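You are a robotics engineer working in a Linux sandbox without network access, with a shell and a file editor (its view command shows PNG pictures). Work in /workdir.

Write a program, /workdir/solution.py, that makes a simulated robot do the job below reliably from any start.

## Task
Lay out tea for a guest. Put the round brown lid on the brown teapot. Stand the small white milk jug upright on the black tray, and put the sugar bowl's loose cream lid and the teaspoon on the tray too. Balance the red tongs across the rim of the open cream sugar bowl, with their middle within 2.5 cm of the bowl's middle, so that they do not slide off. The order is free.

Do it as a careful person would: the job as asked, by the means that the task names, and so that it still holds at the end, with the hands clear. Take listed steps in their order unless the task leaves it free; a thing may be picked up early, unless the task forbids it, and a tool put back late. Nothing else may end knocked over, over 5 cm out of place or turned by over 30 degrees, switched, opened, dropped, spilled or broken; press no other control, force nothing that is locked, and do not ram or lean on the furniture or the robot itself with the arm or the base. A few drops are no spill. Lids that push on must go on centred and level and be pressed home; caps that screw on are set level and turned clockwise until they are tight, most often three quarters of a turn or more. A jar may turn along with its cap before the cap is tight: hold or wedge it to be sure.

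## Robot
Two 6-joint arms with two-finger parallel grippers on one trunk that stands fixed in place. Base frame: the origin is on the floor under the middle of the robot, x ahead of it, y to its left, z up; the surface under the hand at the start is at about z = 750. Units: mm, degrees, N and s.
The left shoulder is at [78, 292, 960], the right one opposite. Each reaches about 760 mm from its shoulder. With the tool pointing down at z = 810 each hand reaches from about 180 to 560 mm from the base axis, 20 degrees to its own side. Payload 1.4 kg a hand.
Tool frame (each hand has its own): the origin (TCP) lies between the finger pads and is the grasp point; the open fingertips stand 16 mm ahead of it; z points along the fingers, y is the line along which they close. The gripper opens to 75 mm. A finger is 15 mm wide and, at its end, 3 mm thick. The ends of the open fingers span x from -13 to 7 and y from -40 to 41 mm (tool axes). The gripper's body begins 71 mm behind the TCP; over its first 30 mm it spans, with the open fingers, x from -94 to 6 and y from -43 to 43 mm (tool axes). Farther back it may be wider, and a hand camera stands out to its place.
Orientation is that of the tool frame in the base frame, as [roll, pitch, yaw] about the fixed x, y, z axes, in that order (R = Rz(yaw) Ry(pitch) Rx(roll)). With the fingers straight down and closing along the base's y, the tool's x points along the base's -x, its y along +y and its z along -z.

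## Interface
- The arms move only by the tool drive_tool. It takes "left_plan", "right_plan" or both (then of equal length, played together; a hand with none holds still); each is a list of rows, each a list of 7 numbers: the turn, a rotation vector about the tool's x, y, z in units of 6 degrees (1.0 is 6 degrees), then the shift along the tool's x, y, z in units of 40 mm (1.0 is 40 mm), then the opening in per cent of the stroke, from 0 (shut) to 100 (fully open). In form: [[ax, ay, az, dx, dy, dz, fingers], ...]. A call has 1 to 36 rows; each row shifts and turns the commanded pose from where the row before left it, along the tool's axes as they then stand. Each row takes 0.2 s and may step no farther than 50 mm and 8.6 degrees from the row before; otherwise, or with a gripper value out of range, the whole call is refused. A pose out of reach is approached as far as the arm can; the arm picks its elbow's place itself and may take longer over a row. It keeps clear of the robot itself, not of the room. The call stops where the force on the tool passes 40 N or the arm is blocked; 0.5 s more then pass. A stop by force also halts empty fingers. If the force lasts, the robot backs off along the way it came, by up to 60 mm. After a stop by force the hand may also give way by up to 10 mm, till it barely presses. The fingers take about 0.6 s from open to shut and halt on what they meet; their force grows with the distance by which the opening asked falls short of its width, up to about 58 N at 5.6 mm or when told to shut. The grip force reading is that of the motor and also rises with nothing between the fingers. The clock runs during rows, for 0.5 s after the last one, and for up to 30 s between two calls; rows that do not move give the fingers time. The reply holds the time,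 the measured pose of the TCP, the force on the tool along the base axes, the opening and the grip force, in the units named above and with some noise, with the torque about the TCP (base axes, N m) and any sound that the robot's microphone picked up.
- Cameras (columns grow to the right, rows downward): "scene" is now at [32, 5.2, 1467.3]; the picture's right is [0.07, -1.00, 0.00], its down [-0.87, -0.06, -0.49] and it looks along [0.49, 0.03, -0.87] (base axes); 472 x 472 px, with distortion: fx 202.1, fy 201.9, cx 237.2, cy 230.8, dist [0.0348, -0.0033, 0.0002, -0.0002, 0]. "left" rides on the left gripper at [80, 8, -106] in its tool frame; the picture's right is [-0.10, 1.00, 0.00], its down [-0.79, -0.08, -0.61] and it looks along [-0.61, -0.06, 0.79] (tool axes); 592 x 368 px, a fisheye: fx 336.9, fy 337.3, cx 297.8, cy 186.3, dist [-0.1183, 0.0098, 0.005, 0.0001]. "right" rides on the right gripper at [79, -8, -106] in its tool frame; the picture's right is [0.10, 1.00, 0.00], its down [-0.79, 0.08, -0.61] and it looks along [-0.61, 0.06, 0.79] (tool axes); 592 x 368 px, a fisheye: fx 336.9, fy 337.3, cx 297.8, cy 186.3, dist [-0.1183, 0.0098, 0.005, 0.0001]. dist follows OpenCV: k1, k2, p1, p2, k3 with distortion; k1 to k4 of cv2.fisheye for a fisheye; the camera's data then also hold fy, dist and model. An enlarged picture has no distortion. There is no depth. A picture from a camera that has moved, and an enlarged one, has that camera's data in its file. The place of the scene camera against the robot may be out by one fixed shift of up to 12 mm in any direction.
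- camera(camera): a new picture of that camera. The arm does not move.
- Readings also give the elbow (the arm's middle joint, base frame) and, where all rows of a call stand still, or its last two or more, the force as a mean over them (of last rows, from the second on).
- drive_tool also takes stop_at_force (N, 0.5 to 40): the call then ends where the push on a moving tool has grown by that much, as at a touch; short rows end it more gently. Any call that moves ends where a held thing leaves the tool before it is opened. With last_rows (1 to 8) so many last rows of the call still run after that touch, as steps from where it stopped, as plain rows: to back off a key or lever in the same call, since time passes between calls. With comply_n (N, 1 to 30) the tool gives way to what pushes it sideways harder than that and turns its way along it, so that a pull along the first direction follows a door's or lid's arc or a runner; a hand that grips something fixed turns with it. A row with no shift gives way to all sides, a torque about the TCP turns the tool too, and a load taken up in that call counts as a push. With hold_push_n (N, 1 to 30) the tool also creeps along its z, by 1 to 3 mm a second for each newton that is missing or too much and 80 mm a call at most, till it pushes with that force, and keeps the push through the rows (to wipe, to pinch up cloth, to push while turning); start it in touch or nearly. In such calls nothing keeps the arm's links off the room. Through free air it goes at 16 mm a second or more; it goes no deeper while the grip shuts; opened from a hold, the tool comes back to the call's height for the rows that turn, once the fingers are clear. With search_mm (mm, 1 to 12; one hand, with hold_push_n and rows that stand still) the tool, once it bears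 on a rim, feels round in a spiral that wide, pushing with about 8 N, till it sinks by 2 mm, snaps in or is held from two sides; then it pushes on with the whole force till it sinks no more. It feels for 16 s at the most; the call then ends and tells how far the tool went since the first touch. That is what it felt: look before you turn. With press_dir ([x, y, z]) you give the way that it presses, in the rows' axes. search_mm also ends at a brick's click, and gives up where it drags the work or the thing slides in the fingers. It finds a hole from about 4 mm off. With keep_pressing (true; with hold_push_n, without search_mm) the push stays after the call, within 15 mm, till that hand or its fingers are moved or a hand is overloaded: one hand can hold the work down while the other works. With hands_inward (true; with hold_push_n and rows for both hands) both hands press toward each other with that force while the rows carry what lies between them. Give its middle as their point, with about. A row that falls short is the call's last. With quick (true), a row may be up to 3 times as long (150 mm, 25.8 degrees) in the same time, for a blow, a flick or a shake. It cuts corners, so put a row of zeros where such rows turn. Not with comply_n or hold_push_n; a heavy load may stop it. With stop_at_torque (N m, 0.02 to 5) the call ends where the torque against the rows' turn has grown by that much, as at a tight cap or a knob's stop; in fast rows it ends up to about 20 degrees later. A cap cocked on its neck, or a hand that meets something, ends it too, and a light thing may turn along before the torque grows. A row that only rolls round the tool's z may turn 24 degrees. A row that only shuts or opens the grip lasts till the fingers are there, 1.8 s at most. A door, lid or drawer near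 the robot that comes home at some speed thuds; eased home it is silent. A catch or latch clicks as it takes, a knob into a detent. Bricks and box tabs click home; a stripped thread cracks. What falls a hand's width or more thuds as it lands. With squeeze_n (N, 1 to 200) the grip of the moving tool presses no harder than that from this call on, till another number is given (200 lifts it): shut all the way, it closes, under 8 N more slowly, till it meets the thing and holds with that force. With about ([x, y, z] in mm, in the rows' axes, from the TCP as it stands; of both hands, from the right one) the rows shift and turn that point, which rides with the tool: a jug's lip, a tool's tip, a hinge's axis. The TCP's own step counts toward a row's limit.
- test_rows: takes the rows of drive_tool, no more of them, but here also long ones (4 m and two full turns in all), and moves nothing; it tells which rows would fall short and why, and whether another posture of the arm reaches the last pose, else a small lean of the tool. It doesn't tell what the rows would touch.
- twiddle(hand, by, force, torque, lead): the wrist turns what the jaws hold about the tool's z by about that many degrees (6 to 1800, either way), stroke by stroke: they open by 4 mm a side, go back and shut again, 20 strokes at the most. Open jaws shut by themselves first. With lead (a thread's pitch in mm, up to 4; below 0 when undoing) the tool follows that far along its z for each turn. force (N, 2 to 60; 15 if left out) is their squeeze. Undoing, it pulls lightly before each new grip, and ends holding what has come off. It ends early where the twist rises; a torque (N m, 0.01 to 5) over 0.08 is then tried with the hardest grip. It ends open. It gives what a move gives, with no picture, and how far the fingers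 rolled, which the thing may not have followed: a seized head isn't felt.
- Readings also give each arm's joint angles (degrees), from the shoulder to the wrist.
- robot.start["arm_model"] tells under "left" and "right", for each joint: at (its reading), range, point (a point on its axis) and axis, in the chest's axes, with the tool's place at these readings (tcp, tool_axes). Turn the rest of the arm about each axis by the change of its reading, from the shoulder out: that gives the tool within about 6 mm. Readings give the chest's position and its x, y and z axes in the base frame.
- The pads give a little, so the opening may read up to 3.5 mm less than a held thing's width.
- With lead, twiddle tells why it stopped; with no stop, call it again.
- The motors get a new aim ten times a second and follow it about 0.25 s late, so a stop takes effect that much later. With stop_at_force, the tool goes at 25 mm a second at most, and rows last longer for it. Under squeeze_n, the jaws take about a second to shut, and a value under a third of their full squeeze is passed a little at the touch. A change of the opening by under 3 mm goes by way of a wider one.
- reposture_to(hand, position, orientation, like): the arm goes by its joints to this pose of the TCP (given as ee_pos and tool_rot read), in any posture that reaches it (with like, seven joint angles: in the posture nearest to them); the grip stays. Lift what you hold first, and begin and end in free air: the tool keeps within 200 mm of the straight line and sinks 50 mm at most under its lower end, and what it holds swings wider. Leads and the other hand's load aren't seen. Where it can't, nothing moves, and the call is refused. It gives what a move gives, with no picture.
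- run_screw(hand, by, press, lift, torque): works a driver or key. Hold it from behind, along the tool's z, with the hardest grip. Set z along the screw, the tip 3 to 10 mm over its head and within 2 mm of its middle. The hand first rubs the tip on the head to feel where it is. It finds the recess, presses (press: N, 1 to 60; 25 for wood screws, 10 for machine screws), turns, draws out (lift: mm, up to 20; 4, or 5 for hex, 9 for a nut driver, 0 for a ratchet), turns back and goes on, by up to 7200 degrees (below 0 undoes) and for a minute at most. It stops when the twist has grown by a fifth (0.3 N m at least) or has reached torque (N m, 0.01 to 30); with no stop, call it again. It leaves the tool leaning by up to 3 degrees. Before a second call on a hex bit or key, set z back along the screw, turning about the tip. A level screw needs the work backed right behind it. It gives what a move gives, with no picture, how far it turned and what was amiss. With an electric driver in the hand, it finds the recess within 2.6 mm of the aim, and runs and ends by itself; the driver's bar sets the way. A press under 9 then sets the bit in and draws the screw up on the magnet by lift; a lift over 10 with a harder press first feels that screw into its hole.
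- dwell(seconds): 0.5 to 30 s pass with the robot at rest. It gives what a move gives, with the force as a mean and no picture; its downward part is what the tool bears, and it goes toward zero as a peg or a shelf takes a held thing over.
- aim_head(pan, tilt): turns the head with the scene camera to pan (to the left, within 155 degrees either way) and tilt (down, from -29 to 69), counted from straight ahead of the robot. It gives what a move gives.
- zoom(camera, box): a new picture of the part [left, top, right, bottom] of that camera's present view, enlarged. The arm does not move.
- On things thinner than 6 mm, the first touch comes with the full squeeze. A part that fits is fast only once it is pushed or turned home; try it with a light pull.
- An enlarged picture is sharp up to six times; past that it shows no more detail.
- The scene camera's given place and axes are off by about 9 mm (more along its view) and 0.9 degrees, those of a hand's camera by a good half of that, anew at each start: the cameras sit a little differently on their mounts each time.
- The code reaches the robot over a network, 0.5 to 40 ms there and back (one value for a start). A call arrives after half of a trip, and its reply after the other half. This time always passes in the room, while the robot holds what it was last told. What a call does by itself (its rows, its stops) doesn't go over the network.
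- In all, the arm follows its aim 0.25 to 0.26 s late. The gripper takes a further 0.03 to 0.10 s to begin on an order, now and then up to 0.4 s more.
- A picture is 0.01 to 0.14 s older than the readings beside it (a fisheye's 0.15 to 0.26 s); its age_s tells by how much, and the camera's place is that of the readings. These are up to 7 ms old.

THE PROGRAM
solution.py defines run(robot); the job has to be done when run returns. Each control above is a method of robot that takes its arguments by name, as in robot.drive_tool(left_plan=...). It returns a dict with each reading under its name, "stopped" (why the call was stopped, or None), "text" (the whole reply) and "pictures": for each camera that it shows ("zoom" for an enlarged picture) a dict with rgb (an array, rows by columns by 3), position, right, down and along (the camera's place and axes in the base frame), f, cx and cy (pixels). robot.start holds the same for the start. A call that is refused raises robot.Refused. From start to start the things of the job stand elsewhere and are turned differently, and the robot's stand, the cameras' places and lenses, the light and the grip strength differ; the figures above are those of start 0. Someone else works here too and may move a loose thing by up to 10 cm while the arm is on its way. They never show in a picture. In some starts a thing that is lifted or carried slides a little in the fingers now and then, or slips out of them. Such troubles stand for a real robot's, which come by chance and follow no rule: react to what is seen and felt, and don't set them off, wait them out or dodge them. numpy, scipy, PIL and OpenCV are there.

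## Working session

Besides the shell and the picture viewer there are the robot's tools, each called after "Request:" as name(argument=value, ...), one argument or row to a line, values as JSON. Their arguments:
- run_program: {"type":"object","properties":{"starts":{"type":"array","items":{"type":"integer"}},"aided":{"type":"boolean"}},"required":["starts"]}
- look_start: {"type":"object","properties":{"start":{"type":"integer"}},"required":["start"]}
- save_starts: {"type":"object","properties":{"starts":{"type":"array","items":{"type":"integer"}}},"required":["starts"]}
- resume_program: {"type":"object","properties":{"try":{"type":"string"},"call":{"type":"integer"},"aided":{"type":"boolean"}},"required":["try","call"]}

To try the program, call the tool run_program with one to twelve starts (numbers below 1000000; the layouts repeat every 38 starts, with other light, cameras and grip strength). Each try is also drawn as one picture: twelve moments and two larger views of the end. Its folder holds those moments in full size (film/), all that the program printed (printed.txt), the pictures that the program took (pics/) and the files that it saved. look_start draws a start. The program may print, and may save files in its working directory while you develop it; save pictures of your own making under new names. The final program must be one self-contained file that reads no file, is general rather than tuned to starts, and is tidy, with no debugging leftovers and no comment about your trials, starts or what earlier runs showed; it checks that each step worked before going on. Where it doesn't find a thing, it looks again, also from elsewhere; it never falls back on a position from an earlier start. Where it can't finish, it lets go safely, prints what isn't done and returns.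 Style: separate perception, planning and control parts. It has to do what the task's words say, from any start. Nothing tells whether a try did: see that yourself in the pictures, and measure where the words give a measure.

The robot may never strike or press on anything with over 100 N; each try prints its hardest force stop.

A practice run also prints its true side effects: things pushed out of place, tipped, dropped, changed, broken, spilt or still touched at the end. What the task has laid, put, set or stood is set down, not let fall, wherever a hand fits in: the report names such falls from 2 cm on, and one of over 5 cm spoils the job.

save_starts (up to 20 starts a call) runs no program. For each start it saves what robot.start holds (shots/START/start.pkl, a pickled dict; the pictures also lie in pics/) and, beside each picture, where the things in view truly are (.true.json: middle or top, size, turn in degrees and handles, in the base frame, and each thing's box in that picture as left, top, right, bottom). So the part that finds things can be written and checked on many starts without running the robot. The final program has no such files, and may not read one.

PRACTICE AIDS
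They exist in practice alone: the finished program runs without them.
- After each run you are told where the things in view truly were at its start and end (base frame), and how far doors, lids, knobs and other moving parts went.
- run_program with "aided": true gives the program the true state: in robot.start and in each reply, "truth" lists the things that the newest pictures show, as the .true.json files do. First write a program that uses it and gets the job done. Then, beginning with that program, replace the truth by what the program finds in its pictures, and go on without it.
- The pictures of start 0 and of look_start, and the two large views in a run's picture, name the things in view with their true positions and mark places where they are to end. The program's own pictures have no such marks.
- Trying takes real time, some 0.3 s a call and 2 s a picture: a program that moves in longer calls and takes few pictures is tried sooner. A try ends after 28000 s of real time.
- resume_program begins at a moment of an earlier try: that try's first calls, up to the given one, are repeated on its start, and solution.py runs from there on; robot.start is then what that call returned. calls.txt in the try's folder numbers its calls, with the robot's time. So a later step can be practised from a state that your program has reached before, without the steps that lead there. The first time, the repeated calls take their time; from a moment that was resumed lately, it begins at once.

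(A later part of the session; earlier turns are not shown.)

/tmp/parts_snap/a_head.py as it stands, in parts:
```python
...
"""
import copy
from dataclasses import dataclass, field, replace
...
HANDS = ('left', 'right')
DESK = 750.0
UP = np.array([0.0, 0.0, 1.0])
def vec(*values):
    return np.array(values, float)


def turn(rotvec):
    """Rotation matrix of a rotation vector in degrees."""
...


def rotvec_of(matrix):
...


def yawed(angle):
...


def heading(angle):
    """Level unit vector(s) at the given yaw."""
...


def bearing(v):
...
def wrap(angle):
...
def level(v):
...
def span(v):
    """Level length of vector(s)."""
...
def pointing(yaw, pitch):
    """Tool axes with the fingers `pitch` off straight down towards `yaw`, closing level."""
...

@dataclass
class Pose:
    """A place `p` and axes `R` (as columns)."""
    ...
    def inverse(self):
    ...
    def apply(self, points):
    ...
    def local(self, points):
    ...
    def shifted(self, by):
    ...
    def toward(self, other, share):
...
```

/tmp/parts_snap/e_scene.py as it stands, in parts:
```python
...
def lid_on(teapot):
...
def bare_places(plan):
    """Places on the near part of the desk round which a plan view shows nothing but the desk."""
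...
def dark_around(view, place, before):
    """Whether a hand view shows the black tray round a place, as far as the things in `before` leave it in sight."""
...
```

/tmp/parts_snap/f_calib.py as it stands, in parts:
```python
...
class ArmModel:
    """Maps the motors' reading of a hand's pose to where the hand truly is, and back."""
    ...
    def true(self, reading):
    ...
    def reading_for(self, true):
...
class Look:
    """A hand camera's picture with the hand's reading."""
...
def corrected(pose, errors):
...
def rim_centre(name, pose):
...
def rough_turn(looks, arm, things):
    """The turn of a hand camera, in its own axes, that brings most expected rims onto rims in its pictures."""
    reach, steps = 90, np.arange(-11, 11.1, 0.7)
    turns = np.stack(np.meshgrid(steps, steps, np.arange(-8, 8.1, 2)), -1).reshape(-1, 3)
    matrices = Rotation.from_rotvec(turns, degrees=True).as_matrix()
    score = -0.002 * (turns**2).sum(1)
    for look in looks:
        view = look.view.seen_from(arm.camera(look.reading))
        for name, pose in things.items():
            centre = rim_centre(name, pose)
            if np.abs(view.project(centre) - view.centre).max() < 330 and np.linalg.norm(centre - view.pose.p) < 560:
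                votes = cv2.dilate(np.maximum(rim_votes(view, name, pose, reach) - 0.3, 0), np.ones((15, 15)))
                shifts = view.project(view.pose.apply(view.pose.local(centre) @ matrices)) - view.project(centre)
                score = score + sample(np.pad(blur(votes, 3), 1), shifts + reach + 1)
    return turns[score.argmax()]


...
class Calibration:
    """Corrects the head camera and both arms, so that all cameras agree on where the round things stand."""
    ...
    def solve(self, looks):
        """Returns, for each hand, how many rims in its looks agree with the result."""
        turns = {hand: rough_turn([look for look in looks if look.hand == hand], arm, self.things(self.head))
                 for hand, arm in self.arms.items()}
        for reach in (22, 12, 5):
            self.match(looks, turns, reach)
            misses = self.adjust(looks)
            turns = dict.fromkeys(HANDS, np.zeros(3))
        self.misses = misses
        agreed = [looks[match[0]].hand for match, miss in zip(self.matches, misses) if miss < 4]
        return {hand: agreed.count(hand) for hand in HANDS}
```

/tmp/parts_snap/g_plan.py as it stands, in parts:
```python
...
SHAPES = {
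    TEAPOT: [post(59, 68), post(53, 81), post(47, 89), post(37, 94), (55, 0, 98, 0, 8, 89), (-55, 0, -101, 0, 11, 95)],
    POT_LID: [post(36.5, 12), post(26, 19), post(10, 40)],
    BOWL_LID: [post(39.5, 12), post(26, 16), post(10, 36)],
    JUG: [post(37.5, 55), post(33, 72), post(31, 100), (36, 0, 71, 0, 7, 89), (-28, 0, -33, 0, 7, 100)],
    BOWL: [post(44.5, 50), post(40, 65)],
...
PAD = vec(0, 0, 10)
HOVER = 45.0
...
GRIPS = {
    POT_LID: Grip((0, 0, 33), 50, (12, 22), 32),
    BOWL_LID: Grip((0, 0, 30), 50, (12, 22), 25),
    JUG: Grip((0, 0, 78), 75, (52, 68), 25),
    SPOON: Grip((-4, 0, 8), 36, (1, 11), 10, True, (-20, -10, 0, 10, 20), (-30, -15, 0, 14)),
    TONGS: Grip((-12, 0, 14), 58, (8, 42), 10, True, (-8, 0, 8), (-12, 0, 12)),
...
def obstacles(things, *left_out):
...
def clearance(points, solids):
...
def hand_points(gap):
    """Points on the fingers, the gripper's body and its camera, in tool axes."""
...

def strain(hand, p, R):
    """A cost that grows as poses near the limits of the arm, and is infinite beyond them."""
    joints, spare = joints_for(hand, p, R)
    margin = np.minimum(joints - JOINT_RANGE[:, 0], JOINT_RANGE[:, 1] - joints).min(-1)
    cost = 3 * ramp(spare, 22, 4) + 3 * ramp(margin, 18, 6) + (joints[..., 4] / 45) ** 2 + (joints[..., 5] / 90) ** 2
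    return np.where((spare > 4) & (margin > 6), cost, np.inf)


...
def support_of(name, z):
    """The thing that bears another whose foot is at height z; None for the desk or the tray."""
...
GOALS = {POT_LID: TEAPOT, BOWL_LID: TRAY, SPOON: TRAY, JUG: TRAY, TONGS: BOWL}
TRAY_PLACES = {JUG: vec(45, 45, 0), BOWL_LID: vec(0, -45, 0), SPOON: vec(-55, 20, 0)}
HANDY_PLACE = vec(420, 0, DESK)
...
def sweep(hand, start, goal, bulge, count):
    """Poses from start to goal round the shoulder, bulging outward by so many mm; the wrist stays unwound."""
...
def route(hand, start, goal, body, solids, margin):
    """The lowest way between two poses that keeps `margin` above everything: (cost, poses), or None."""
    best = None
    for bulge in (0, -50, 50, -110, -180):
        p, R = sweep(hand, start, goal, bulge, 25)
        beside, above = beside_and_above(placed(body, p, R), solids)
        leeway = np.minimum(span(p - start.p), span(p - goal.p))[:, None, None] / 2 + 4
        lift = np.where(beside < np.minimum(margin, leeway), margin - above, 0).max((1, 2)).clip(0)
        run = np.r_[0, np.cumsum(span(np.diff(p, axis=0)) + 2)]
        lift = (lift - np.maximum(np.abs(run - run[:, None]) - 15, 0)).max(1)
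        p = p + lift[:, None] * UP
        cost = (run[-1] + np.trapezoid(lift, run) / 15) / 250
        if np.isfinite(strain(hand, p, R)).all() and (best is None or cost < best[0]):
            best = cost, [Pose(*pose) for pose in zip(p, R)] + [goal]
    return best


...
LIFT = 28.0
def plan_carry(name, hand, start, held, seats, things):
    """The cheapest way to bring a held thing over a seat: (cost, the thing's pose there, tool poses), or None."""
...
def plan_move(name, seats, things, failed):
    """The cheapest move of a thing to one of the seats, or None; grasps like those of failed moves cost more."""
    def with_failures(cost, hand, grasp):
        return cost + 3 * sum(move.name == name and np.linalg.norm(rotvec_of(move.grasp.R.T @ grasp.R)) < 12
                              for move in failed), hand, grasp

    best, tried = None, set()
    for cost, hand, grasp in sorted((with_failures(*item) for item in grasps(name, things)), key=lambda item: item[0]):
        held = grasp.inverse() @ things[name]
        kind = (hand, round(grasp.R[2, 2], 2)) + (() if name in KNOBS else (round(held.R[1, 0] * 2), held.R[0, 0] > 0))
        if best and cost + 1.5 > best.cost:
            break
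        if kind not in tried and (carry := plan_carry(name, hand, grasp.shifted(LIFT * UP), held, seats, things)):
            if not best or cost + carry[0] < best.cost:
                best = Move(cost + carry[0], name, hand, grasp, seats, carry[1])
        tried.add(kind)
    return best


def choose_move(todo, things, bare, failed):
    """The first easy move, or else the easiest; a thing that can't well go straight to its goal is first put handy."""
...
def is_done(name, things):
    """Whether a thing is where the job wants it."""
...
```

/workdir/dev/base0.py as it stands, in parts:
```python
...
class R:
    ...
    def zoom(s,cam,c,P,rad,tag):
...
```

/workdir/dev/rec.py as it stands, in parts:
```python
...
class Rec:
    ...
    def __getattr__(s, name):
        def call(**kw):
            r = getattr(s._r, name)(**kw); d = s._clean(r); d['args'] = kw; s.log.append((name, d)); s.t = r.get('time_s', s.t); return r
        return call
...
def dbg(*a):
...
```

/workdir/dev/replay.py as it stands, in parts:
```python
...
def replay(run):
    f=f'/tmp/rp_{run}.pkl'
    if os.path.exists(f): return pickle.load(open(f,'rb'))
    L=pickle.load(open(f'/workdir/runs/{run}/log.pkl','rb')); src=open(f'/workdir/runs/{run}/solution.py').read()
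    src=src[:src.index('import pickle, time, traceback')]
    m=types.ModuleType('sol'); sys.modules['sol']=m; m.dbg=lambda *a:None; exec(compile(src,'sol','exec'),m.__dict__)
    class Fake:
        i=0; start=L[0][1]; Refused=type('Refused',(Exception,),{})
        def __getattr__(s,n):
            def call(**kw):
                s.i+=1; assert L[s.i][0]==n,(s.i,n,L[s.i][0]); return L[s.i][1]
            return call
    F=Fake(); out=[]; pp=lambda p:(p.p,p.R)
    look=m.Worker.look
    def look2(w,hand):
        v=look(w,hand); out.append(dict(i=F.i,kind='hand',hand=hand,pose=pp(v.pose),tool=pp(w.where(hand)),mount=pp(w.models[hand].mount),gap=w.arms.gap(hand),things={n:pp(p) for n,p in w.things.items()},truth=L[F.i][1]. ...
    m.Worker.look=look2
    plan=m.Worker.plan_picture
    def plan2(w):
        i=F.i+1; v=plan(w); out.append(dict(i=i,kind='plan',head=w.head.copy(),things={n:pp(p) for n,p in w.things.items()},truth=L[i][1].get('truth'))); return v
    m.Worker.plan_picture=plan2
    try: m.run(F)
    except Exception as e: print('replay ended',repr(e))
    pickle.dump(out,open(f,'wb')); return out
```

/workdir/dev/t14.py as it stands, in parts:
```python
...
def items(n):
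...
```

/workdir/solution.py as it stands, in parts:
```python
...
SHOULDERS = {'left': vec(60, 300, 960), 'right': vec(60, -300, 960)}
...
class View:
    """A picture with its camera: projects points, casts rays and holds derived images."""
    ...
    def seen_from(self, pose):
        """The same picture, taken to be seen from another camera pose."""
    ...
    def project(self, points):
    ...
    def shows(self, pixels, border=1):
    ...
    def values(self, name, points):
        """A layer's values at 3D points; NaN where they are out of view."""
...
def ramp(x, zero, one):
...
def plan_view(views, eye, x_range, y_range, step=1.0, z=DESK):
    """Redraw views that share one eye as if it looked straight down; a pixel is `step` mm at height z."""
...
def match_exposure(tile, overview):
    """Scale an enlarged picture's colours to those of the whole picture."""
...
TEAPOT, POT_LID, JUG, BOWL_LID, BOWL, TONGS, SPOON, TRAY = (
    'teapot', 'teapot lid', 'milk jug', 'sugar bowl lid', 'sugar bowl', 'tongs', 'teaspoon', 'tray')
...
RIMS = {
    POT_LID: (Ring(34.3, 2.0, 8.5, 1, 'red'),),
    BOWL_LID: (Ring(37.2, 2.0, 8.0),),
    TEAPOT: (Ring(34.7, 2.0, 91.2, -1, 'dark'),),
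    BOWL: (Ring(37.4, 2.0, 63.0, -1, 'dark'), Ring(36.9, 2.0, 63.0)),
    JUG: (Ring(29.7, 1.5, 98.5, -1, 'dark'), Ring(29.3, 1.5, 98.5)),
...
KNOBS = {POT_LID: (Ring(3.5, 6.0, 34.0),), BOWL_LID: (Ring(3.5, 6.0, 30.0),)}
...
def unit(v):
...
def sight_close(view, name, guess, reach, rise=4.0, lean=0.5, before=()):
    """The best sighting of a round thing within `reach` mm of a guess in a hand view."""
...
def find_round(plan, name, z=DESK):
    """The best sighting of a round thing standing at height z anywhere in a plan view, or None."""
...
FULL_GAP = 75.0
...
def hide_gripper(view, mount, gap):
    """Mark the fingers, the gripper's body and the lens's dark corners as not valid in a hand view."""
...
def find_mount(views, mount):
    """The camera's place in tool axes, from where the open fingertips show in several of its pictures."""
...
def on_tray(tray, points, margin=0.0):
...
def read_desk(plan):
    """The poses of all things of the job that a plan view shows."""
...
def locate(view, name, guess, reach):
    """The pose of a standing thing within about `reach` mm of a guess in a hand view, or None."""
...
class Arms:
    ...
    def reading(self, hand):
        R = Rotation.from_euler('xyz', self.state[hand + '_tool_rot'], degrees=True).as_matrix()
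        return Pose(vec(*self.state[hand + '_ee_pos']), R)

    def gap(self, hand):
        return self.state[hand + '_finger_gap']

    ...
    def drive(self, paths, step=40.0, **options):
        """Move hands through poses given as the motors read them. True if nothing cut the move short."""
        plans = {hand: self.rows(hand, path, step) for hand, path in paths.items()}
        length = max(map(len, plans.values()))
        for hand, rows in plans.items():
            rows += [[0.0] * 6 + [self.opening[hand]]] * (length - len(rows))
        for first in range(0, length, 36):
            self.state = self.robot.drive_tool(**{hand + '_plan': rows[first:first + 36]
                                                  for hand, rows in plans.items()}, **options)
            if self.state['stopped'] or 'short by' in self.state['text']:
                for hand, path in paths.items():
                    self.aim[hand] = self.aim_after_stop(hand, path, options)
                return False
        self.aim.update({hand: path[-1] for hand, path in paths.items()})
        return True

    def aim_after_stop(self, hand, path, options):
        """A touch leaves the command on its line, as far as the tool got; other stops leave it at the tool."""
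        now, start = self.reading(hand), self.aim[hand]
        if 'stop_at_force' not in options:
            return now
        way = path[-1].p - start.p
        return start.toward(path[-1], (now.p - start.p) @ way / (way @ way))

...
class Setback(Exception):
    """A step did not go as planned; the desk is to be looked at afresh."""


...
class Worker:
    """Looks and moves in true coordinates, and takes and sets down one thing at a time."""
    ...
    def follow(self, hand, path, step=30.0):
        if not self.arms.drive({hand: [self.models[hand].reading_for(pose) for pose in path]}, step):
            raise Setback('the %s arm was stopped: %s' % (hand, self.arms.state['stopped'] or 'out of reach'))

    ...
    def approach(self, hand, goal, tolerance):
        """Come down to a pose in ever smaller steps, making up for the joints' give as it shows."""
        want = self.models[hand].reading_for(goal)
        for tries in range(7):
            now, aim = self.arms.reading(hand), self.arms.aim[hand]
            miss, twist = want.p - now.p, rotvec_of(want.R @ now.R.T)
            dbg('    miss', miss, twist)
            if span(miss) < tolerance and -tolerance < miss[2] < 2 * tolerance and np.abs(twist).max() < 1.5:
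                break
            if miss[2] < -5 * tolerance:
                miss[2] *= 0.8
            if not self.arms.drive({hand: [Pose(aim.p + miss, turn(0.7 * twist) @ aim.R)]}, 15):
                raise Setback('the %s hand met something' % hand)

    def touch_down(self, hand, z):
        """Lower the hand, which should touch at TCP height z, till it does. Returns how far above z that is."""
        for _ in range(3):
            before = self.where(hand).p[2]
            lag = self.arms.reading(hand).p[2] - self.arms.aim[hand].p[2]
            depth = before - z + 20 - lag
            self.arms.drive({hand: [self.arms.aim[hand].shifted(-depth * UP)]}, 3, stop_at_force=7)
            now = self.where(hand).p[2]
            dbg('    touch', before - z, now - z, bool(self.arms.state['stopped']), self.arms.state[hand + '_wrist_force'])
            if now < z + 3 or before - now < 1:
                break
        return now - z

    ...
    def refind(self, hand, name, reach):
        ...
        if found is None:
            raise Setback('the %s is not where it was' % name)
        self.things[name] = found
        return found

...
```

```bash
cd /workdir && python3 - <<'E'
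s=open('parts/g_plan.py').read()
s=s.replace("TRAY_PLACES = {JUG: vec(45, 45, 0), BOWL_LID: vec(0, -45, 0), SPOON: vec(-55, 20, 0)}","TRAY_PLACES = {JUG: vec(45, 0, 0), BOWL_LID: vec(-30, 110, 0), SPOON: vec(0, -120, 0)}")
s=s.replace('''def strain(hand, p, R):
    """A cost that grows as poses near the limits of the arm, and is infinite beyond them."""''','''def strain(hand, p, R, reserve=5.0):
    """A cost that grows as poses near the limits of the arm, and is infinite within `reserve` mm or degrees of them."""''').replace("(spare > 4) & (margin > 6)","np.minimum(spare, margin) > reserve")
s=s.replace("np.isfinite(strain(hand, p, R)).all() and (best","np.isfinite(strain(hand, p[1:], R[1:], 1.0)).all() and (best")
s=s.replace('''@dataclass
class Seats:''','''def gripped(name, tool, pose):
    """Where a thing sits in the tool's axes once the fingers have centred it and turned a long one along them."""
    if GRIPS[name].across:
        pad, spin = tool.apply(PAD), yawed(wrap(2 * (bearing(tool.R[:, 1]) - 90 - bearing(pose.R[:, 0]))) / 2)
        pose = Pose(pad + spin @ (pose.p - pad), spin @ pose.R)
    held = tool.inverse() @ pose
    return held.shifted(vec(0, -held.apply(GRIPS[name].point)[1], 0))


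def moved_along(grasp, name, old, new):
    """The same grasp for a thing that is at `new` instead of `old`."""
    point, spin = GRIPS[name].point, yawed(bearing(new.R[:, 0]) - bearing(old.R[:, 0]))
    return Pose(new.apply(point) + spin @ (grasp.p - old.apply(point)), spin @ grasp.R)


@dataclass
class Seats:''')
s=s.replace("        held = grasp.inverse() @ things[name]\n        kind = (hand, round(grasp.R[2, 2], 2)) + (() if name in KNOBS else (round(held.R[1, 0] * 2), held.R[0, 0] > 0))",
"        held = gripped(name, grasp, things[name])\n        kind = (hand, round(grasp.R[2, 2], 2)) + (() if name in KNOBS else (round(held.R[1, 0] * 2), held.R[0, 0] > 0))")
s+='''

def first_look_pose(name, hand, grasp, things):
    """A pose over a grasp from which to check the thing; a little farther back where there is room, to see more."""
    over = grasp.shifted((HOVER + 10 * (name == JUG)) * UP)
    back = over.shifted(-30 * ramp(grasp.R[2, 0], -0.3, -0.6) * unit(level(grasp.R[:, 2])))
    room = clearance(back.apply(hand_points(GRIPS[name].gap)), obstacles(things)) > 22
    return back if room and np.isfinite(strain(hand, back.p, back.R)) else over


def look_pose(hand, mount, style, things):
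    """The pose of a style (pitch, swing, height) from which a hand's camera has most rims in clear view."""
    pitch, swing, z = style
    rims = np.array([rim_centre(name, pose) for name, pose in things.items()])
    best = None
    for angle in np.arange(-45, 56, 5.0) * (1 if hand == 'right' else -1):
        for radius in range(300, 561, 20):
            pose = Pose(level(SHOULDERS[hand]) + radius * heading(angle) + z * UP, pointing(angle + swing, pitch))
            seen = (pose @ mount).local(rims)
            distance = np.linalg.norm(seen, axis=1)
            u, v = np.degrees(np.arctan2(seen[:, :2].T, seen[:, 2]))
            clear = np.maximum(ramp(v, 2, -6), ramp(np.abs(u), 14, 6) * ramp(v, 20, 12))
            score = (clear * ramp(v, -32, -22) * ramp(np.abs(u), 52, 40) * ramp(distance, 600, 300)).sum()
            score -= 0.2 * strain(hand, pose.p, pose.R)
            if best is None or score > best[0]:
                best = score, pose
    return best[1]
'''
open('parts/g_plan.py','w').write(s)
s=open('parts/f_calib.py').read().replace("        self.misses = misses\n","")
open('parts/f_calib.py','w').write(s)
E
cat > parts/h_control.py <<'E'


# ======================================================================================
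# Control
# ======================================================================================

class Setback(Exception):
    """A step did not go as planned; the desk is to be looked at afresh."""


class Motors:
    """Turns paths into drive rows and keeps track of what each hand was last told. Poses are as the motors read them."""

    def __init__(self, robot):
        self.robot = robot
        self.state = robot.start
        self.aim = {hand: self.reading(hand) for hand in HANDS}
        self.opening = dict.fromkeys(HANDS, FULL_GAP)

    def reading(self, hand):
        R = Rotation.from_euler('xyz', self.state[hand + '_tool_rot'], degrees=True).as_matrix()
        return Pose(vec(*self.state[hand + '_ee_pos']), R)

    def gap(self, hand):
        return self.state[hand + '_finger_gap']

    def row(self, change, opening):
        return [*(rotvec_of(change.R) / 6).tolist(), *(change.p / 40).tolist(), 100 * min(opening / FULL_GAP, 1.0)]

    def rows(self, hand, path, step):
        rows, now = [], self.aim[hand]
        for goal in path:
            count = int(np.ceil(max(np.linalg.norm(goal.p - now.p) / step,
                                    np.linalg.norm(rotvec_of(now.R.T @ goal.R)) / min(7.5, step / 3), 1e-6)))
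            for left in range(count, 0, -1):
                after = now.toward(goal, 1 / left)
                rows.append(self.row(now.inverse() @ after, self.opening[hand]))
                now = after
        return rows

    def drive(self, paths, step=40.0, **options):
        """Move hands through poses, at most `step` mm a row. True if nothing cut the move short."""
        plans = {hand: self.rows(hand, path, step) for hand, path in paths.items()}
        length = max(map(len, plans.values()))
        for hand, rows in plans.items():
            rows += [self.row(STILL, self.opening[hand])] * (length - len(rows))
        for first in range(0, length, 36):
            self.state = self.robot.drive_tool(**{hand + '_plan': rows[first:first + 36]
                                                  for hand, rows in plans.items()}, **options)
            if self.state['stopped'] or 'short by' in self.state['text']:
                dbg('      stop:', self.state['stopped'] or self.state['text'][self.state['text'].index('short by') - 100:][:250])
                for hand, path in paths.items():
                    self.aim[hand] = self.aim_after_stop(hand, path, options)
                return False
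        self.aim.update({hand: path[-1] for hand, path in paths.items()})
        return True

    def aim_after_stop(self, hand, path, options):
        """A touch leaves the command on its line, as far as the tool got; other stops leave it at the tool."""
        now, start = self.reading(hand), self.aim[hand]
        if 'stop_at_force' not in options:
            return now
        way = path[-1].p - start.p
        return start.toward(path[-1], (now.p - start.p) @ way / (way @ way))

    def shut(self, hand, force):
        self.opening[hand] = 0.0
        self.drive({hand: [self.aim[hand]]}, squeeze_n=force)

    def open(self, hand, gap):
        """Open the fingers gently, so that a springy thing doesn't jump."""
        gaps = np.r_[np.linspace(self.gap(hand) + 4, gap, 5), gap]
        self.opening[hand] = gap
        self.state = self.robot.drive_tool(**{hand + '_plan': [self.row(STILL, float(g)) for g in gaps]})

    def wait(self):
        self.state = self.robot.dwell(seconds=0.5)


STILL = Pose(np.zeros(3), np.eye(3))
PARKED = {'left': Pose(vec(220, 480, 1000), pointing(45, 0)), 'right': Pose(vec(220, -480, 1000), pointing(-45, 0))}


class Arm:
    """One arm, moved in true coordinates. While it holds a thing, `load` is its name and `held` its pose in tool axes."""

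    def __init__(self, motors, hand):
        self.motors, self.hand = motors, hand
        self.model = ArmModel(hand)
        self.load = self.held = None

    def where(self):
        return self.model.true(self.motors.reading(self.hand))

    def drive(self, path, step, **options):
        whole = self.motors.drive({self.hand: path}, step, **options)
        self.check_load()
        return whole

    def check_load(self):
        if self.load:
            name, (least, most) = self.load, GRIPS[self.load].held
            if not least < self.motors.gap(self.hand) < most:
                self.load = None
                raise Setback('the %s is not in the hand (%.0f mm between the fingers)' % (name, self.motors.gap(self.hand)))

    def follow(self, path, step):
        if not self.drive([self.model.reading_for(pose) for pose in path], step):
            raise Setback('the %s arm was stopped' % self.hand)

    def swing(self, reading):
        """Go round the shoulder to a pose, high above the things."""
        p, R = sweep(self.hand, self.motors.aim[self.hand], reading, 0, 7)
        self.drive([Pose(*pose) for pose in zip(p[1:], R[1:])], 40)

    def travel(self, goal, things):
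        """Move the empty hand over the things to a pose."""
        way = route(self.hand, self.where(), goal, hand_points(FULL_GAP), obstacles(things), 35)
        if way is None:
            raise Setback('there is no way for the %s hand' % self.hand)
        self.follow(way[1][2::2] + [goal], 45)

    def withdraw(self, things):
        try:
            self.travel(self.model.true(PARKED[self.hand]), things)
        except Setback:
            self.rise(max(960 - self.where().p[2], 0))
            self.swing(PARKED[self.hand])

    def approach(self, goal, tolerance):
        """Come down to a pose in ever smaller steps, making up for the joints' give as it shows."""
        want = self.model.reading_for(goal)
        for _ in range(7):
            now, aim = self.motors.reading(self.hand), self.motors.aim[self.hand]
            miss, twist = want.p - now.p, rotvec_of(want.R @ now.R.T)
            dbg('    miss', miss, twist)
            if span(miss) < tolerance and -1.5 * tolerance < miss[2] < 3 and np.abs(twist).max() < 1.5:
                break
            if miss[2] < -3:
                miss[2] *= 0.8
            elif 0 < miss[2] < 3:
                miss[2] = 0
            if not self.drive([Pose(aim.p + miss, turn(0.7 * twist) @ aim.R)], 15):
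                raise Setback('the %s hand met something' % self.hand)

    def touch_down(self, z):
        """Lower the hand, which should touch at TCP height z, till it does. Returns how far above z that is."""
        for _ in range(3):
            before, aim = self.where().p[2], self.motors.aim[self.hand]
            lag = self.motors.reading(self.hand).p[2] - aim.p[2]
            untouched = self.drive([aim.shifted(-max(before - z + 20 - lag, 8) * UP)], 3, stop_at_force=7)
            now = self.where().p[2]
            dbg('    touch', before - z, now - z, not untouched, self.motors.state[self.hand + '_wrist_force'])
            if before - now < 1 or now < z - 14 or (now < z + 3 and not untouched):
                break
        return now - z

    def creep(self, goal):
        """Lower the hand in small steps, steering it over a pose, till it bears lightly on something there.

        Returns how far above the pose it has come to rest.
        """
        want = self.model.reading_for(goal)
        for _ in range(12):
            miss, aim = want.p - self.motors.reading(self.hand).p, self.motors.aim[self.hand]
            dbg('    creep', miss, aim.p[2] - want.p[2], self.motors.state[self.hand + '_wrist_force'])
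            if aim.p[2] < want.p[2] - 11 or miss[2] > 3:
                break
            self.drive([aim.shifted(0.8 * level(miss) - 3 * UP)], 15)
        return self.where().p[2] - goal.p[2]

    def relax(self):
        """Stop pressing, without moving."""
        now, aim = self.motors.reading(self.hand), self.motors.aim[self.hand]
        self.drive([Pose(vec(*aim.p[:2], max(aim.p[2], now.p[2])), aim.R)], 15)

    def rise(self, by):
        now, aim = self.motors.reading(self.hand), self.motors.aim[self.hand]
        self.drive([Pose(vec(*aim.p[:2], now.p[2] + by + 8), aim.R)], 12)

    def grasp(self, name, pose):
        self.held = gripped(name, self.where(), pose)
        self.motors.shut(self.hand, 30)
        dbg('gap', self.motors.gap(self.hand))
        self.load = name
        self.check_load()

    def let_go(self):
        self.relax()
        gap, self.load = GRIPS[self.load].gap, None
        self.motors.open(self.hand, gap)


# Middles and half widths of the enlarged pictures that cover the desk.
TILES = [(310, y, 215) for y in (-390, -90, 210, 510)] + [(640, y, 225) for y in (-300, 0, 280, 540)]
DESK_AREA = (130, 900), (-560, 720)


class Cameras:
    """Takes pictures and turns them into views from where the cameras truly are."""

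    def __init__(self, robot, motors):
        self.robot, self.motors = robot, motors
        self.head = np.zeros(6)
        self.mounts = {hand: motors.reading(hand).inverse() @ View(robot.start['pictures'][hand]).pose for hand in HANDS}

    def desk(self):
        """A plan view of the whole desk from the head."""
        whole = View(self.robot.camera(camera='scene')['pictures']['scene'])
        views, size = [whole], vec(*whole.rgb.shape[1::-1])
        for x, y, half in TILES:
            half *= whole.focal[0] / np.linalg.norm(vec(x, y, DESK) - whole.pose.p)
            middle = np.clip(whole.project(vec(x, y, DESK)), half + 1, size - half - 1)
            box = np.r_[middle - half, middle + half].tolist()
            views.append(View(self.robot.zoom(camera='scene', box=box)['pictures']['zoom']))
            match_exposure(views[-1], whole)
        camera = corrected(whole.pose, self.head)
        return plan_view([view.seen_from(camera) for view in views], camera.p, *DESK_AREA)

    def raw_look(self, hand):
        self.motors.wait()
        return Look(hand, self.motors.reading(hand), View(self.robot.camera(camera=hand)['pictures'][hand]))

    def look(self, arm):
        look = self.raw_look(arm.hand)
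        hide_gripper(look.view, arm.model.mount, self.motors.gap(arm.hand))
        return look.view.seen_from(arm.model.camera(look.reading))
E
cat > parts/i_job.py <<'E'


# ======================================================================================
# The job
# ======================================================================================

# Pitch, swing and height of the looks that calibrate a hand; the second set is for when the first isn't enough.
CALIBRATION_LOOKS = (((15, -25, 945), (35, 0, 925), (20, 25, 935)), ((25, -10, 960), (10, 10, 930), (30, 30, 970)))
# Bearing, distance and pitch of the looks with which a hand searches the desk.
SEARCH_LOOKS = ((0, 420, 0), (-35, 430, 0), (-60, 300, -15), (25, 300, -15), (-20, 520, 15))
# Shifts along and across the line of sight with which the teapot's lid is tried, one after the other.
LID_NUDGES = ((0, 0), (0, 0), (2.5, 0), (-2.5, 0), (0, 2), (0, -2))
MOST_MOVES, MOST_FAILURES, MOST_SEARCHES = 18, 5, 3
TASKS = {POT_LID: 'the lid is not on the teapot', BOWL_LID: "the sugar bowl's lid is not on the tray",
         SPOON: 'the teaspoon is not on the tray', JUG: 'the milk jug is not on the tray',
         TONGS: 'the tongs are not across the sugar bowl'}


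class Job:
    """Looks at the desk, moves one thing, and looks again, until all is laid out."""

    def __init__(self, robot):
        self.robot = robot
        self.motors = Motors(robot)
        self.cameras = Cameras(robot, self.motors)
        self.arms = {hand: Arm(self.motors, hand) for hand in HANDS}
        self.things, self.bare = {}, np.zeros((0, 3))
        self.failed, self.empty_places = [], []
        self.lid_sits = False
        self.searches = 0

    def work(self):
        self.motors.drive({hand: [PARKED[hand]] for hand in HANDS})
        self.robot.aim_head(pan=8, tilt=56)
        self.calibrate()
        self.survey()
        for _ in range(MOST_MOVES):
            todo = [name for name in self.unfinished() if {name, GOALS[name]} <= self.things.keys()
                    and sum(move.name == name for move in self.failed) < MOST_FAILURES]
            move = choose_move(todo, self.things, self.bare, self.failed)
            if move is None:
                break
            self.carry_out(move)
            self.survey()
            if move.final and move.name in self.unfinished() and not any(move is other for other in self.failed):
                print('The %s did not stay in its place.' % move.name)
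                self.failed.append(move)

    def unfinished(self):
        return [name for name in GOALS if not is_done(name, self.things) or (name == POT_LID and not self.lid_sits)]

    # ---- Getting to know the desk ----

    def calibrate(self):
        for _ in range(3):
            plan = self.cameras.desk()
            things = {name: pose for name in RIMS if (pose := find_round(plan, name))}
            if len(things) >= 3:
                break
        if not things:
            raise Setback('none of the china is in sight')
        calibration, looks, hands = Calibration(plan, things), [], HANDS
        for styles in CALIBRATION_LOOKS:
            for hand in hands:
                own = []
                for style in styles:
                    self.arms[hand].swing(look_pose(hand, self.cameras.mounts[hand], style, things))
                    own.append(self.cameras.raw_look(hand))
                self.arms[hand].swing(PARKED[hand])
                looks += own
                mount = find_mount([look.view for look in looks if look.hand == hand], self.cameras.mounts[hand])
                dbg('mount', mount and mount.p - self.cameras.mounts[hand].p)
                calibration.arms[hand].mount = mount or self.cameras.mounts[hand]
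                for look in own:
                    hide_gripper(look.view, calibration.arms[hand].mount, FULL_GAP)
            agreed = calibration.solve(looks)
            dbg('calib', agreed, calibration.head, *[a.errors for a in calibration.arms.values()])
            hands = [hand for hand in HANDS if agreed[hand] < 5 or calibration.arms[hand].mount is self.cameras.mounts[hand]]
            if not hands:
                break
        self.cameras.head = calibration.head
        for hand, arm in self.arms.items():
            arm.model = calibration.arms[hand]

    def survey(self):
        """Find all things afresh; one that is hidden now keeps the place where it last was."""
        plan = self.cameras.desk()
        seen = read_desk(plan, self.things, self.empty_places)
        if TEAPOT in seen and POT_LID not in seen and is_done(POT_LID, self.things):
            del self.things[POT_LID]
        self.things.update(seen)
        self.bare = bare_places(plan)
        dbg('survey', len(seen), len(self.bare), {n: np.r_[p.p, bearing(p.R[:, 0])].round(1).tolist() for n, p in seen.items()})
        if SHAPES.keys() - self.things.keys() and self.searches < MOST_SEARCHES:
            self.searches += 1
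            self.search()
        self.lid_sits &= is_done(POT_LID, self.things)

    def search(self):
        """Look for missing things with the hands' cameras."""
        for hand, arm in self.arms.items():
            for angle, radius, pitch in SEARCH_LOOKS:
                missing = SHAPES.keys() - self.things.keys()
                if missing:
                    angle *= 1 if hand == 'left' else -1
                    arm.swing(Pose(level(SHOULDERS[hand]) + radius * heading(angle) + 980 * UP, pointing(angle, pitch)))
                    view = self.cameras.look(arm)
                    seen = read_desk(plan_view([view], view.pose.p, *DESK_AREA), self.things, self.empty_places)
                    dbg('search', missing, list(seen))
                    self.things.update({name: seen[name] for name in missing & seen.keys()})
            arm.swing(PARKED[hand])

    def refind(self, view, name, reach, before=()):
        """Measure a thing in a hand view; if it isn't there, forget its place."""
        found = locate(view, name, self.things[name], reach, before)
        if found is None:
            raise Setback('the %s is not where it was' % name)
        self.things[name] = found
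        return found

    # ---- Moving one thing ----

    def carry_out(self, move):
        arm, origin = self.arms[move.hand], self.things[move.name]
        dbg('MOVE', move.name, move.hand, move.cost, move.final, np.degrees(np.arcsin(-move.grasp.R[2, 0])), move.grasp.p, move.goal.p)
        try:
            if self.take(arm, move):
                self.put(arm, move.seats)
        except Setback as why:
            print('Moving the %s: %s.' % (move.name, why))
            dbg('SETBACK', why)
            self.failed.append(move)
            self.recover(arm, origin)
        arm.withdraw(self.things)

    def take(self, arm, move):
        """Grasp and lift a thing. False if a close look shows that there is no need to."""
        name, planned = move.name, self.things[move.name]
        self.motors.opening[arm.hand] = GRIPS[name].gap
        arm.travel(first_look_pose(name, arm.hand, move.grasp, self.things), self.things)
        try:
            pose = self.refind(self.cameras.look(arm), name, 24)
        except Setback:
            self.empty_places.append(planned.p)
            self.things.pop(name)
            raise
        arm.approach(moved_along(move.grasp, name, planned, pose).shifted((36 if name == JUG else 20) * UP), 3)
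        view = self.cameras.look(arm)
        if name == POT_LID and is_done(name, self.things) and self.check_lid(view):
            return False
        grasp = moved_along(move.grasp, name, planned, self.refind(view, name, 10))
        if name == SPOON:
            arm.approach(grasp.shifted(8 * UP), 2)
            arm.touch_down(grasp.p[2] - 1)
            arm.relax()
        else:
            arm.approach(grasp, 1.5)
        pose = self.refind(self.cameras.look(arm), name, 8)
        dbg('pad at', arm.where().local(pose.apply(GRIPS[name].point)))
        arm.grasp(name, pose)
        arm.rise(LIFT - 6)
        self.watch_load(arm)
        return True

    def watch_load(self, arm):
        """Look whether the thing is still in the hand and how it sits there. Returns the view."""
        view, tool = self.cameras.look(arm), arm.where()
        arm.check_load()
        if arm.load in RIMS:
            seen = sight_close(view, arm.load, tool @ arm.held, 10, 5.0, 6.0)
            new = tool.inverse() @ seen.pose
            dbg('  held', self.motors.gap(arm.hand), seen.support, new.apply(GRIPS[arm.load].point), 'tilt', rotvec_of(new.R @ arm.held.R.T))
            if seen.support > 0.45:
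                arm.held = new
        return view

    def put(self, arm, seats):
        """Carry the held thing to one of the seats, set it down and let go."""
        name = arm.load
        carry = plan_carry(name, arm.hand, arm.where(), arm.held, seats, self.things)
        if carry is None:
            raise Setback('there is no way to carry it')
        _, goal, way = carry
        dbg('carry', carry[0], goal.p, max(p.p[2] for p in way) - way[0].p[2])
        arm.follow(way[1:], 25)
        support = support_of(name, goal.p[2])
        if support == TEAPOT:
            goal = self.seat_lid(arm, goal)
        else:
            goal = self.aim_at_seat(arm, goal, 22)
            release = goal @ arm.held.inverse()
            arm.approach(release.shifted(12 * UP), 2.5)
            if arm.touch_down(release.p[2]) > 12:
                raise Setback('something is in its place')
        arm.let_go()
        self.things[name] = goal
        if support == TEAPOT:
            arm.rise(12)
            self.check_lid(self.cameras.look(arm))
        arm.rise(HOVER - 12 * (support == TEAPOT))

    def aim_at_seat(self, arm, goal, reach):
        """Look at the held thing and at what is to bear it; returns the goal as it is now."""
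        name, view = arm.load, self.watch_load(arm)
        before = [(name, arm.where() @ arm.held)] if name in RIMS else []
        if support := support_of(name, goal.p[2]):
            old = self.things[support]
            return goal.shifted(self.refind(view, support, reach, before).p - old.p)
        before += [(other, self.things[other]) for other in (JUG, BOWL_LID) if other != name and other in self.things]
        if TRAY in self.things and on_tray(self.things[TRAY], goal.p) and not dark_around(view, goal.p, before):
            raise Setback('the tray is not where it was')
        return goal

    def seat_lid(self, arm, goal):
        """Centre the lid over the teapot by sight and lower it till it has sunk into the opening."""
        goal = self.aim_at_seat(arm, goal, 22)
        for along, across in LID_NUDGES:
            arm.approach((goal @ arm.held.inverse()).shifted(19 * UP), 2)
            goal = self.aim_at_seat(arm, goal, 6)
            sideways = unit(level(arm.where().R[:, 1]))
            release = (goal @ arm.held.inverse()).shifted(along * np.cross(sideways, UP) + across * sideways)
            arm.approach(release.shifted(12 * UP), 1)
            above = arm.creep(release)
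            dbg('  lid above', above)
            if above < 3.5:
                return goal
            arm.rise(16)
        arm.approach((goal @ arm.held.inverse()).shifted(12 * UP), 1)
        arm.creep(goal @ arm.held.inverse())
        return goal

    def check_lid(self, view):
        """Whether a hand view shows the lid level and in the middle of the teapot."""
        lid = sight_close(view, POT_LID, lid_on(self.things[TEAPOT]), 12, 4.0, 8.0)
        pot = sight_close(view, TEAPOT, self.things[TEAPOT], 6, 3.0, 0.5, [(POT_LID, lid.pose)])
        tilt = np.degrees(np.arccos(lid.pose.R[2, 2]))
        dbg('  check lid', lid.support, tilt, lid.pose.p - lid_on(self.things[TEAPOT]).p, pot.support, lid.pose.p - lid_on(pot.pose).p)
        self.lid_sits = bool(lid.support > 0.35 and tilt < 4.5)
        return self.lid_sits

    def recover(self, arm, origin):
        """Set a held thing back where it came from, or else down where it is, and clear the hand."""
        try:
            if arm.load:
                arm.rise(12)
                self.put(arm, Seats(origin.p[None], np.zeros(1)))
                return
        except Setback as why:
            dbg('SETBACK 2', why)
        self.set_down(arm)
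        arm.rise(HOVER)

    def set_down(self, arm):
        with suppress(Setback):
            if arm.load:
                arm.touch_down(DESK + arm.where().p[2] - (arm.where() @ arm.held).p[2])
                arm.let_go()


def run(robot):
    job = Job(robot)
    try:
        job.work()
    except (Setback, robot.Refused) as why:
        print('Stopped: %s.' % why)
        for arm in job.arms.values():
            job.set_down(arm)
            arm.withdraw(job.things)
    unfinished = job.unfinished()
    print('Not done: %s.' % '; '.join(TASKS[name] for name in unfinished) if unfinished else 'Tea is laid out.')
E
sed -i 's/^import copy$/import copy\nfrom contextlib import suppress/' parts/a_head.py
python3 - <<'E'
s=open('/workdir/dev/rec.py').read()
s=s.replace("d['args'] = kw;","d['args'] = kw; s.tr(d);")
s=s.replace("    def __getattr__","""    def tr(s, d):
        T = {t['name']: t for t in d.get('truth') or [] if 'centre' in t and 'yaw' in t}; s.last = getattr(s, 'last', {})
        for n, t in T.items():
            now = np.r_[t['centre'], t.get('tilt') or 0]
            if n in s.last and np.abs(now - s.last[n]).max() > 1.5:
                extra = now[:3] - vec(*s.last['teapot'][:2], 0) - 2.8 * heading(s.potyaw) if n == 'teapot lid' and 'teapot' in s.last and now[2] > 830 else ''
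                print('%d        TRUE' % len(s.log), n, now, t['yaw'], extra, file=s.f, flush=True)
            if n not in s.last or np.abs(now - s.last[n]).max() > 1.5: s.last[n] = now
            if n == 'teapot': s.potyaw = t['yaw']
    def __getattr__""")
open('/workdir/dev/rec.py','w').write(s)
s=open('/workdir/dev/replay.py').read()
a=s.index('    look=m.Worker.look'); b=s.index('    try: m.run(F)')
s=s[:a]+'''    if hasattr(m,'Worker'):
'''+''.join('    '+l+'\n' for l in s[a:b].splitlines())+'''    else:
        J=[]; init=m.Job.__init__
        def init2(j,r): init(j,r); J.append(j)
        m.Job.__init__=init2; look=m.Cameras.look; desk=m.Cameras.desk
        def look2(c,arm):
            v=look(c,arm); out.append(dict(i=F.i,kind='hand',hand=arm.hand,pose=pp(v.pose),tool=pp(arm.where()),mount=pp(arm.model.mount),gap=c.motors.gap(arm.hand),things={n:pp(p) for n,p in J[0].things.items()},truth=L[F.i][1].get('truth'),load=arm.load,held=arm.held and pp(arm.held))); return v
        def desk2(c):
            i=F.i+1; v=desk(c); out.append(dict(i=i,kind='plan',head=c.head.copy(),things={n:pp(p) for n,p in J[0].things.items()},truth=L[i][1].get('truth'))); return v
        m.Cameras.look=look2; m.Cameras.desk=desk2
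'''+s[b:]
open('/workdir/dev/replay.py','w').write(s)
E
./build.sh && python3 -m pyflakes solution.py 2>/dev/null | head
```

```text
(no output)
```

Request:
run_program(
  starts=[1,2,4],
  aided=true,
)

```text
start 1: the program ran to its end; ended at 3 s after 1 calls; force stops 0; side effects: none; picture: runs/014_start1/film.png
truly, at the start (base frame, mm): teapot lid middle [594.0, 215.0, 770.0], turned 63.0 degrees; teapot middle [636.0, 390.0, 797.0], turned -94.0 degrees; milk jug middle [571.0, -52.0, 800.0], turned 175.0 degrees; tea tray top [410.0, -270.0, 755.0], turned -90.0 degrees; sugar bowl lid middle [530.0, 67.0, 768.0], turned -153.0 degrees; teaspoon middle [325.0, -16.0, 757.0], turned -54.0 degrees; tongs middle [451.0, 282.0, 765.0], turned -90.0 degrees; sugar bowl middle [295.0, 130.0, 782.0], turned 0.0 degrees; leather tray middle [410.0, -270.0, 761.0], turned -90.0 degrees; top desk drawer middle [459.0, 80.0, 613.0], slid to 0.0 (shut 0.0, open 360.0); mobile phone middle [613.0, 579.0, 755.0], turned -84.0 degrees
truly, at the end (base frame, mm): teapot lid middle [594.0, 215.0, 770.0], turned 63.0 degrees; teapot middle [636.0, 390.0, 797.0], turned -94.0 degrees; milk jug middle [571.0, -52.0, 800.0], turned 175.0 degrees; tea tray top [410.0, -270.0, 755.0], turned -90.0 degrees; sugar bowl lid middle [530.0, 67.0, 768.0], turned -153.0 degrees; teaspoon middle [325.0, -16.0, 757.0], turned -54.0 degrees; tongs middle [451.0, 282.0, 765.0], turned -90.0 degrees; sugar bowl middle [295.0, 130.0, 782.0], turned 0.0 degrees; leather tray middle [410.0, -270.0, 761.0], turned -90.0 degrees; tea bag middle [547.0, -510.0, 760.0]
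truly, parts that move: top desk drawer slides from 0 (shut) to 360 (open) mm: 0 at the start, 0 to 0 on the way, 0 at the end
CRASH d((name, d)); s.t = r.get('time_s', s.t); return r
                                                                    ~~~~^^^
  File "solution.py", line 1856, in tr
    if n in s.last and np.abs(now - s.last[n]).max() > 1.5:
       ^^^^^^^^^^^
TypeError: argument of type 'function' is not iterable

start 2: the program ran to its end; ended at 3 s after 1 calls; force stops 0; side effects: none; picture: runs/014_start2/film.png
truly, at the start (base frame, mm): teapot lid middle [569.0, 174.0, 770.0], turned 92.0 degrees; teapot middle [537.0, 357.0, 797.0], turned -48.0 degrees; milk jug middle [558.0, -60.0, 800.0], turned 0.0 degrees; tea tray top [410.0, -270.0, 755.0], turned -90.0 degrees; sugar bowl lid middle [576.0, 59.0, 768.0], turned -18.0 degrees; teaspoon middle [377.0, -30.0, 757.0], turned 147.0 degrees; tongs middle [325.0, 305.0, 765.0], turned -90.0 degrees; sugar bowl middle [364.0, 96.0, 782.0], turned 119.0 degrees; leather tray middle [410.0, -270.0, 761.0], turned -90.0 degrees; top desk drawer middle [459.0, 80.0, 613.0], slid to 0.0 (shut 0.0, open 360.0)
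truly, at the end (base frame, mm): teapot lid middle [569.0, 174.0, 770.0], turned 92.0 degrees; teapot middle [537.0, 357.0, 797.0], turned -48.0 degrees; milk jug middle [558.0, -60.0, 800.0], turned 0.0 degrees; tea tray top [410.0, -270.0, 755.0], turned -90.0 degrees; sugar bowl lid middle [576.0, 59.0, 768.0], turned -18.0 degrees; teaspoon middle [377.0, -30.0, 757.0], turned 147.0 degrees; tongs middle [325.0, 305.0, 765.0], turned -90.0 degrees; sugar bowl middle [364.0, 96.0, 782.0], turned 119.0 degrees; leather tray middle [410.0, -270.0, 761.0], turned -90.0 degrees; tea bag middle [547.0, -510.0, 760.0]
truly, parts that move: top desk drawer slides from 0 (shut) to 360 (open) mm: 0 at the start, 0 to 0 on the way, 0 at the end
CRASH d((name, d)); s.t = r.get('time_s', s.t); return r
                                                                    ~~~~^^^
  File "solution.py", line 1856, in tr
    if n in s.last and np.abs(now - s.last[n]).max() > 1.5:
       ^^^^^^^^^^^
TypeError: argument of type 'function' is not iterable

start 4: the program ran to its end; ended at 3 s after 1 calls; force stops 0; side effects: none; picture: runs/014_start4/film.png
truly, at the start (base frame, mm): teapot lid middle [543.0, 207.0, 770.0], turned -59.0 degrees; teapot middle [584.0, 436.0, 797.0], turned -60.0 degrees; milk jug middle [558.0, -10.0, 800.0], turned 0.0 degrees; tea tray top [377.0, -231.0, 755.0], turned -92.0 degrees; sugar bowl lid middle [579.0, 92.0, 768.0], turned -21.0 degrees; teaspoon middle [397.0, 38.0, 757.0], turned 168.0 degrees; tongs middle [384.0, 453.0, 765.0], turned -90.0 degrees; sugar bowl middle [327.0, 227.0, 782.0], turned -96.0 degrees; leather tray middle [377.0, -231.0, 761.0], turned -92.0 degrees; top desk drawer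 middle [459.0, 130.0, 613.0], slid to 0.0 (shut 0.0, open 360.0)
truly, at the end (base frame, mm): teapot lid middle [543.0, 207.0, 770.0], turned -59.0 degrees; teapot middle [584.0, 436.0, 797.0], turned -60.0 degrees; milk jug middle [558.0, -10.0, 800.0], turned 0.0 degrees; tea tray top [377.0, -231.0, 755.0], turned -92.0 degrees; sugar bowl lid middle [579.0, 92.0, 768.0], turned -21.0 degrees; teaspoon middle [397.0, 38.0, 757.0], turned 168.0 degrees; tongs middle [384.0, 453.0, 765.0], turned -90.0 degrees; sugar bowl middle [327.0, 227.0, 782.0], turned -96.0 degrees; leather tray middle [377.0, -231.0, 761.0], turned -92.0 degrees; tea bag middle [547.0, -460.0, 760.0]
truly, parts that move: top desk drawer slides from 0 (shut) to 360 (open) mm: 0 at the start, 0 to 0 on the way, 0 at the end
CRASH d((name, d)); s.t = r.get('time_s', s.t); return r
                                                                    ~~~~^^^
  File "solution.py", line 1856, in tr
    if n in s.last and np.abs(now - s.last[n]).max() > 1.5:
       ^^^^^^^^^^^
TypeError: argument of type 'function' is not iterable
```

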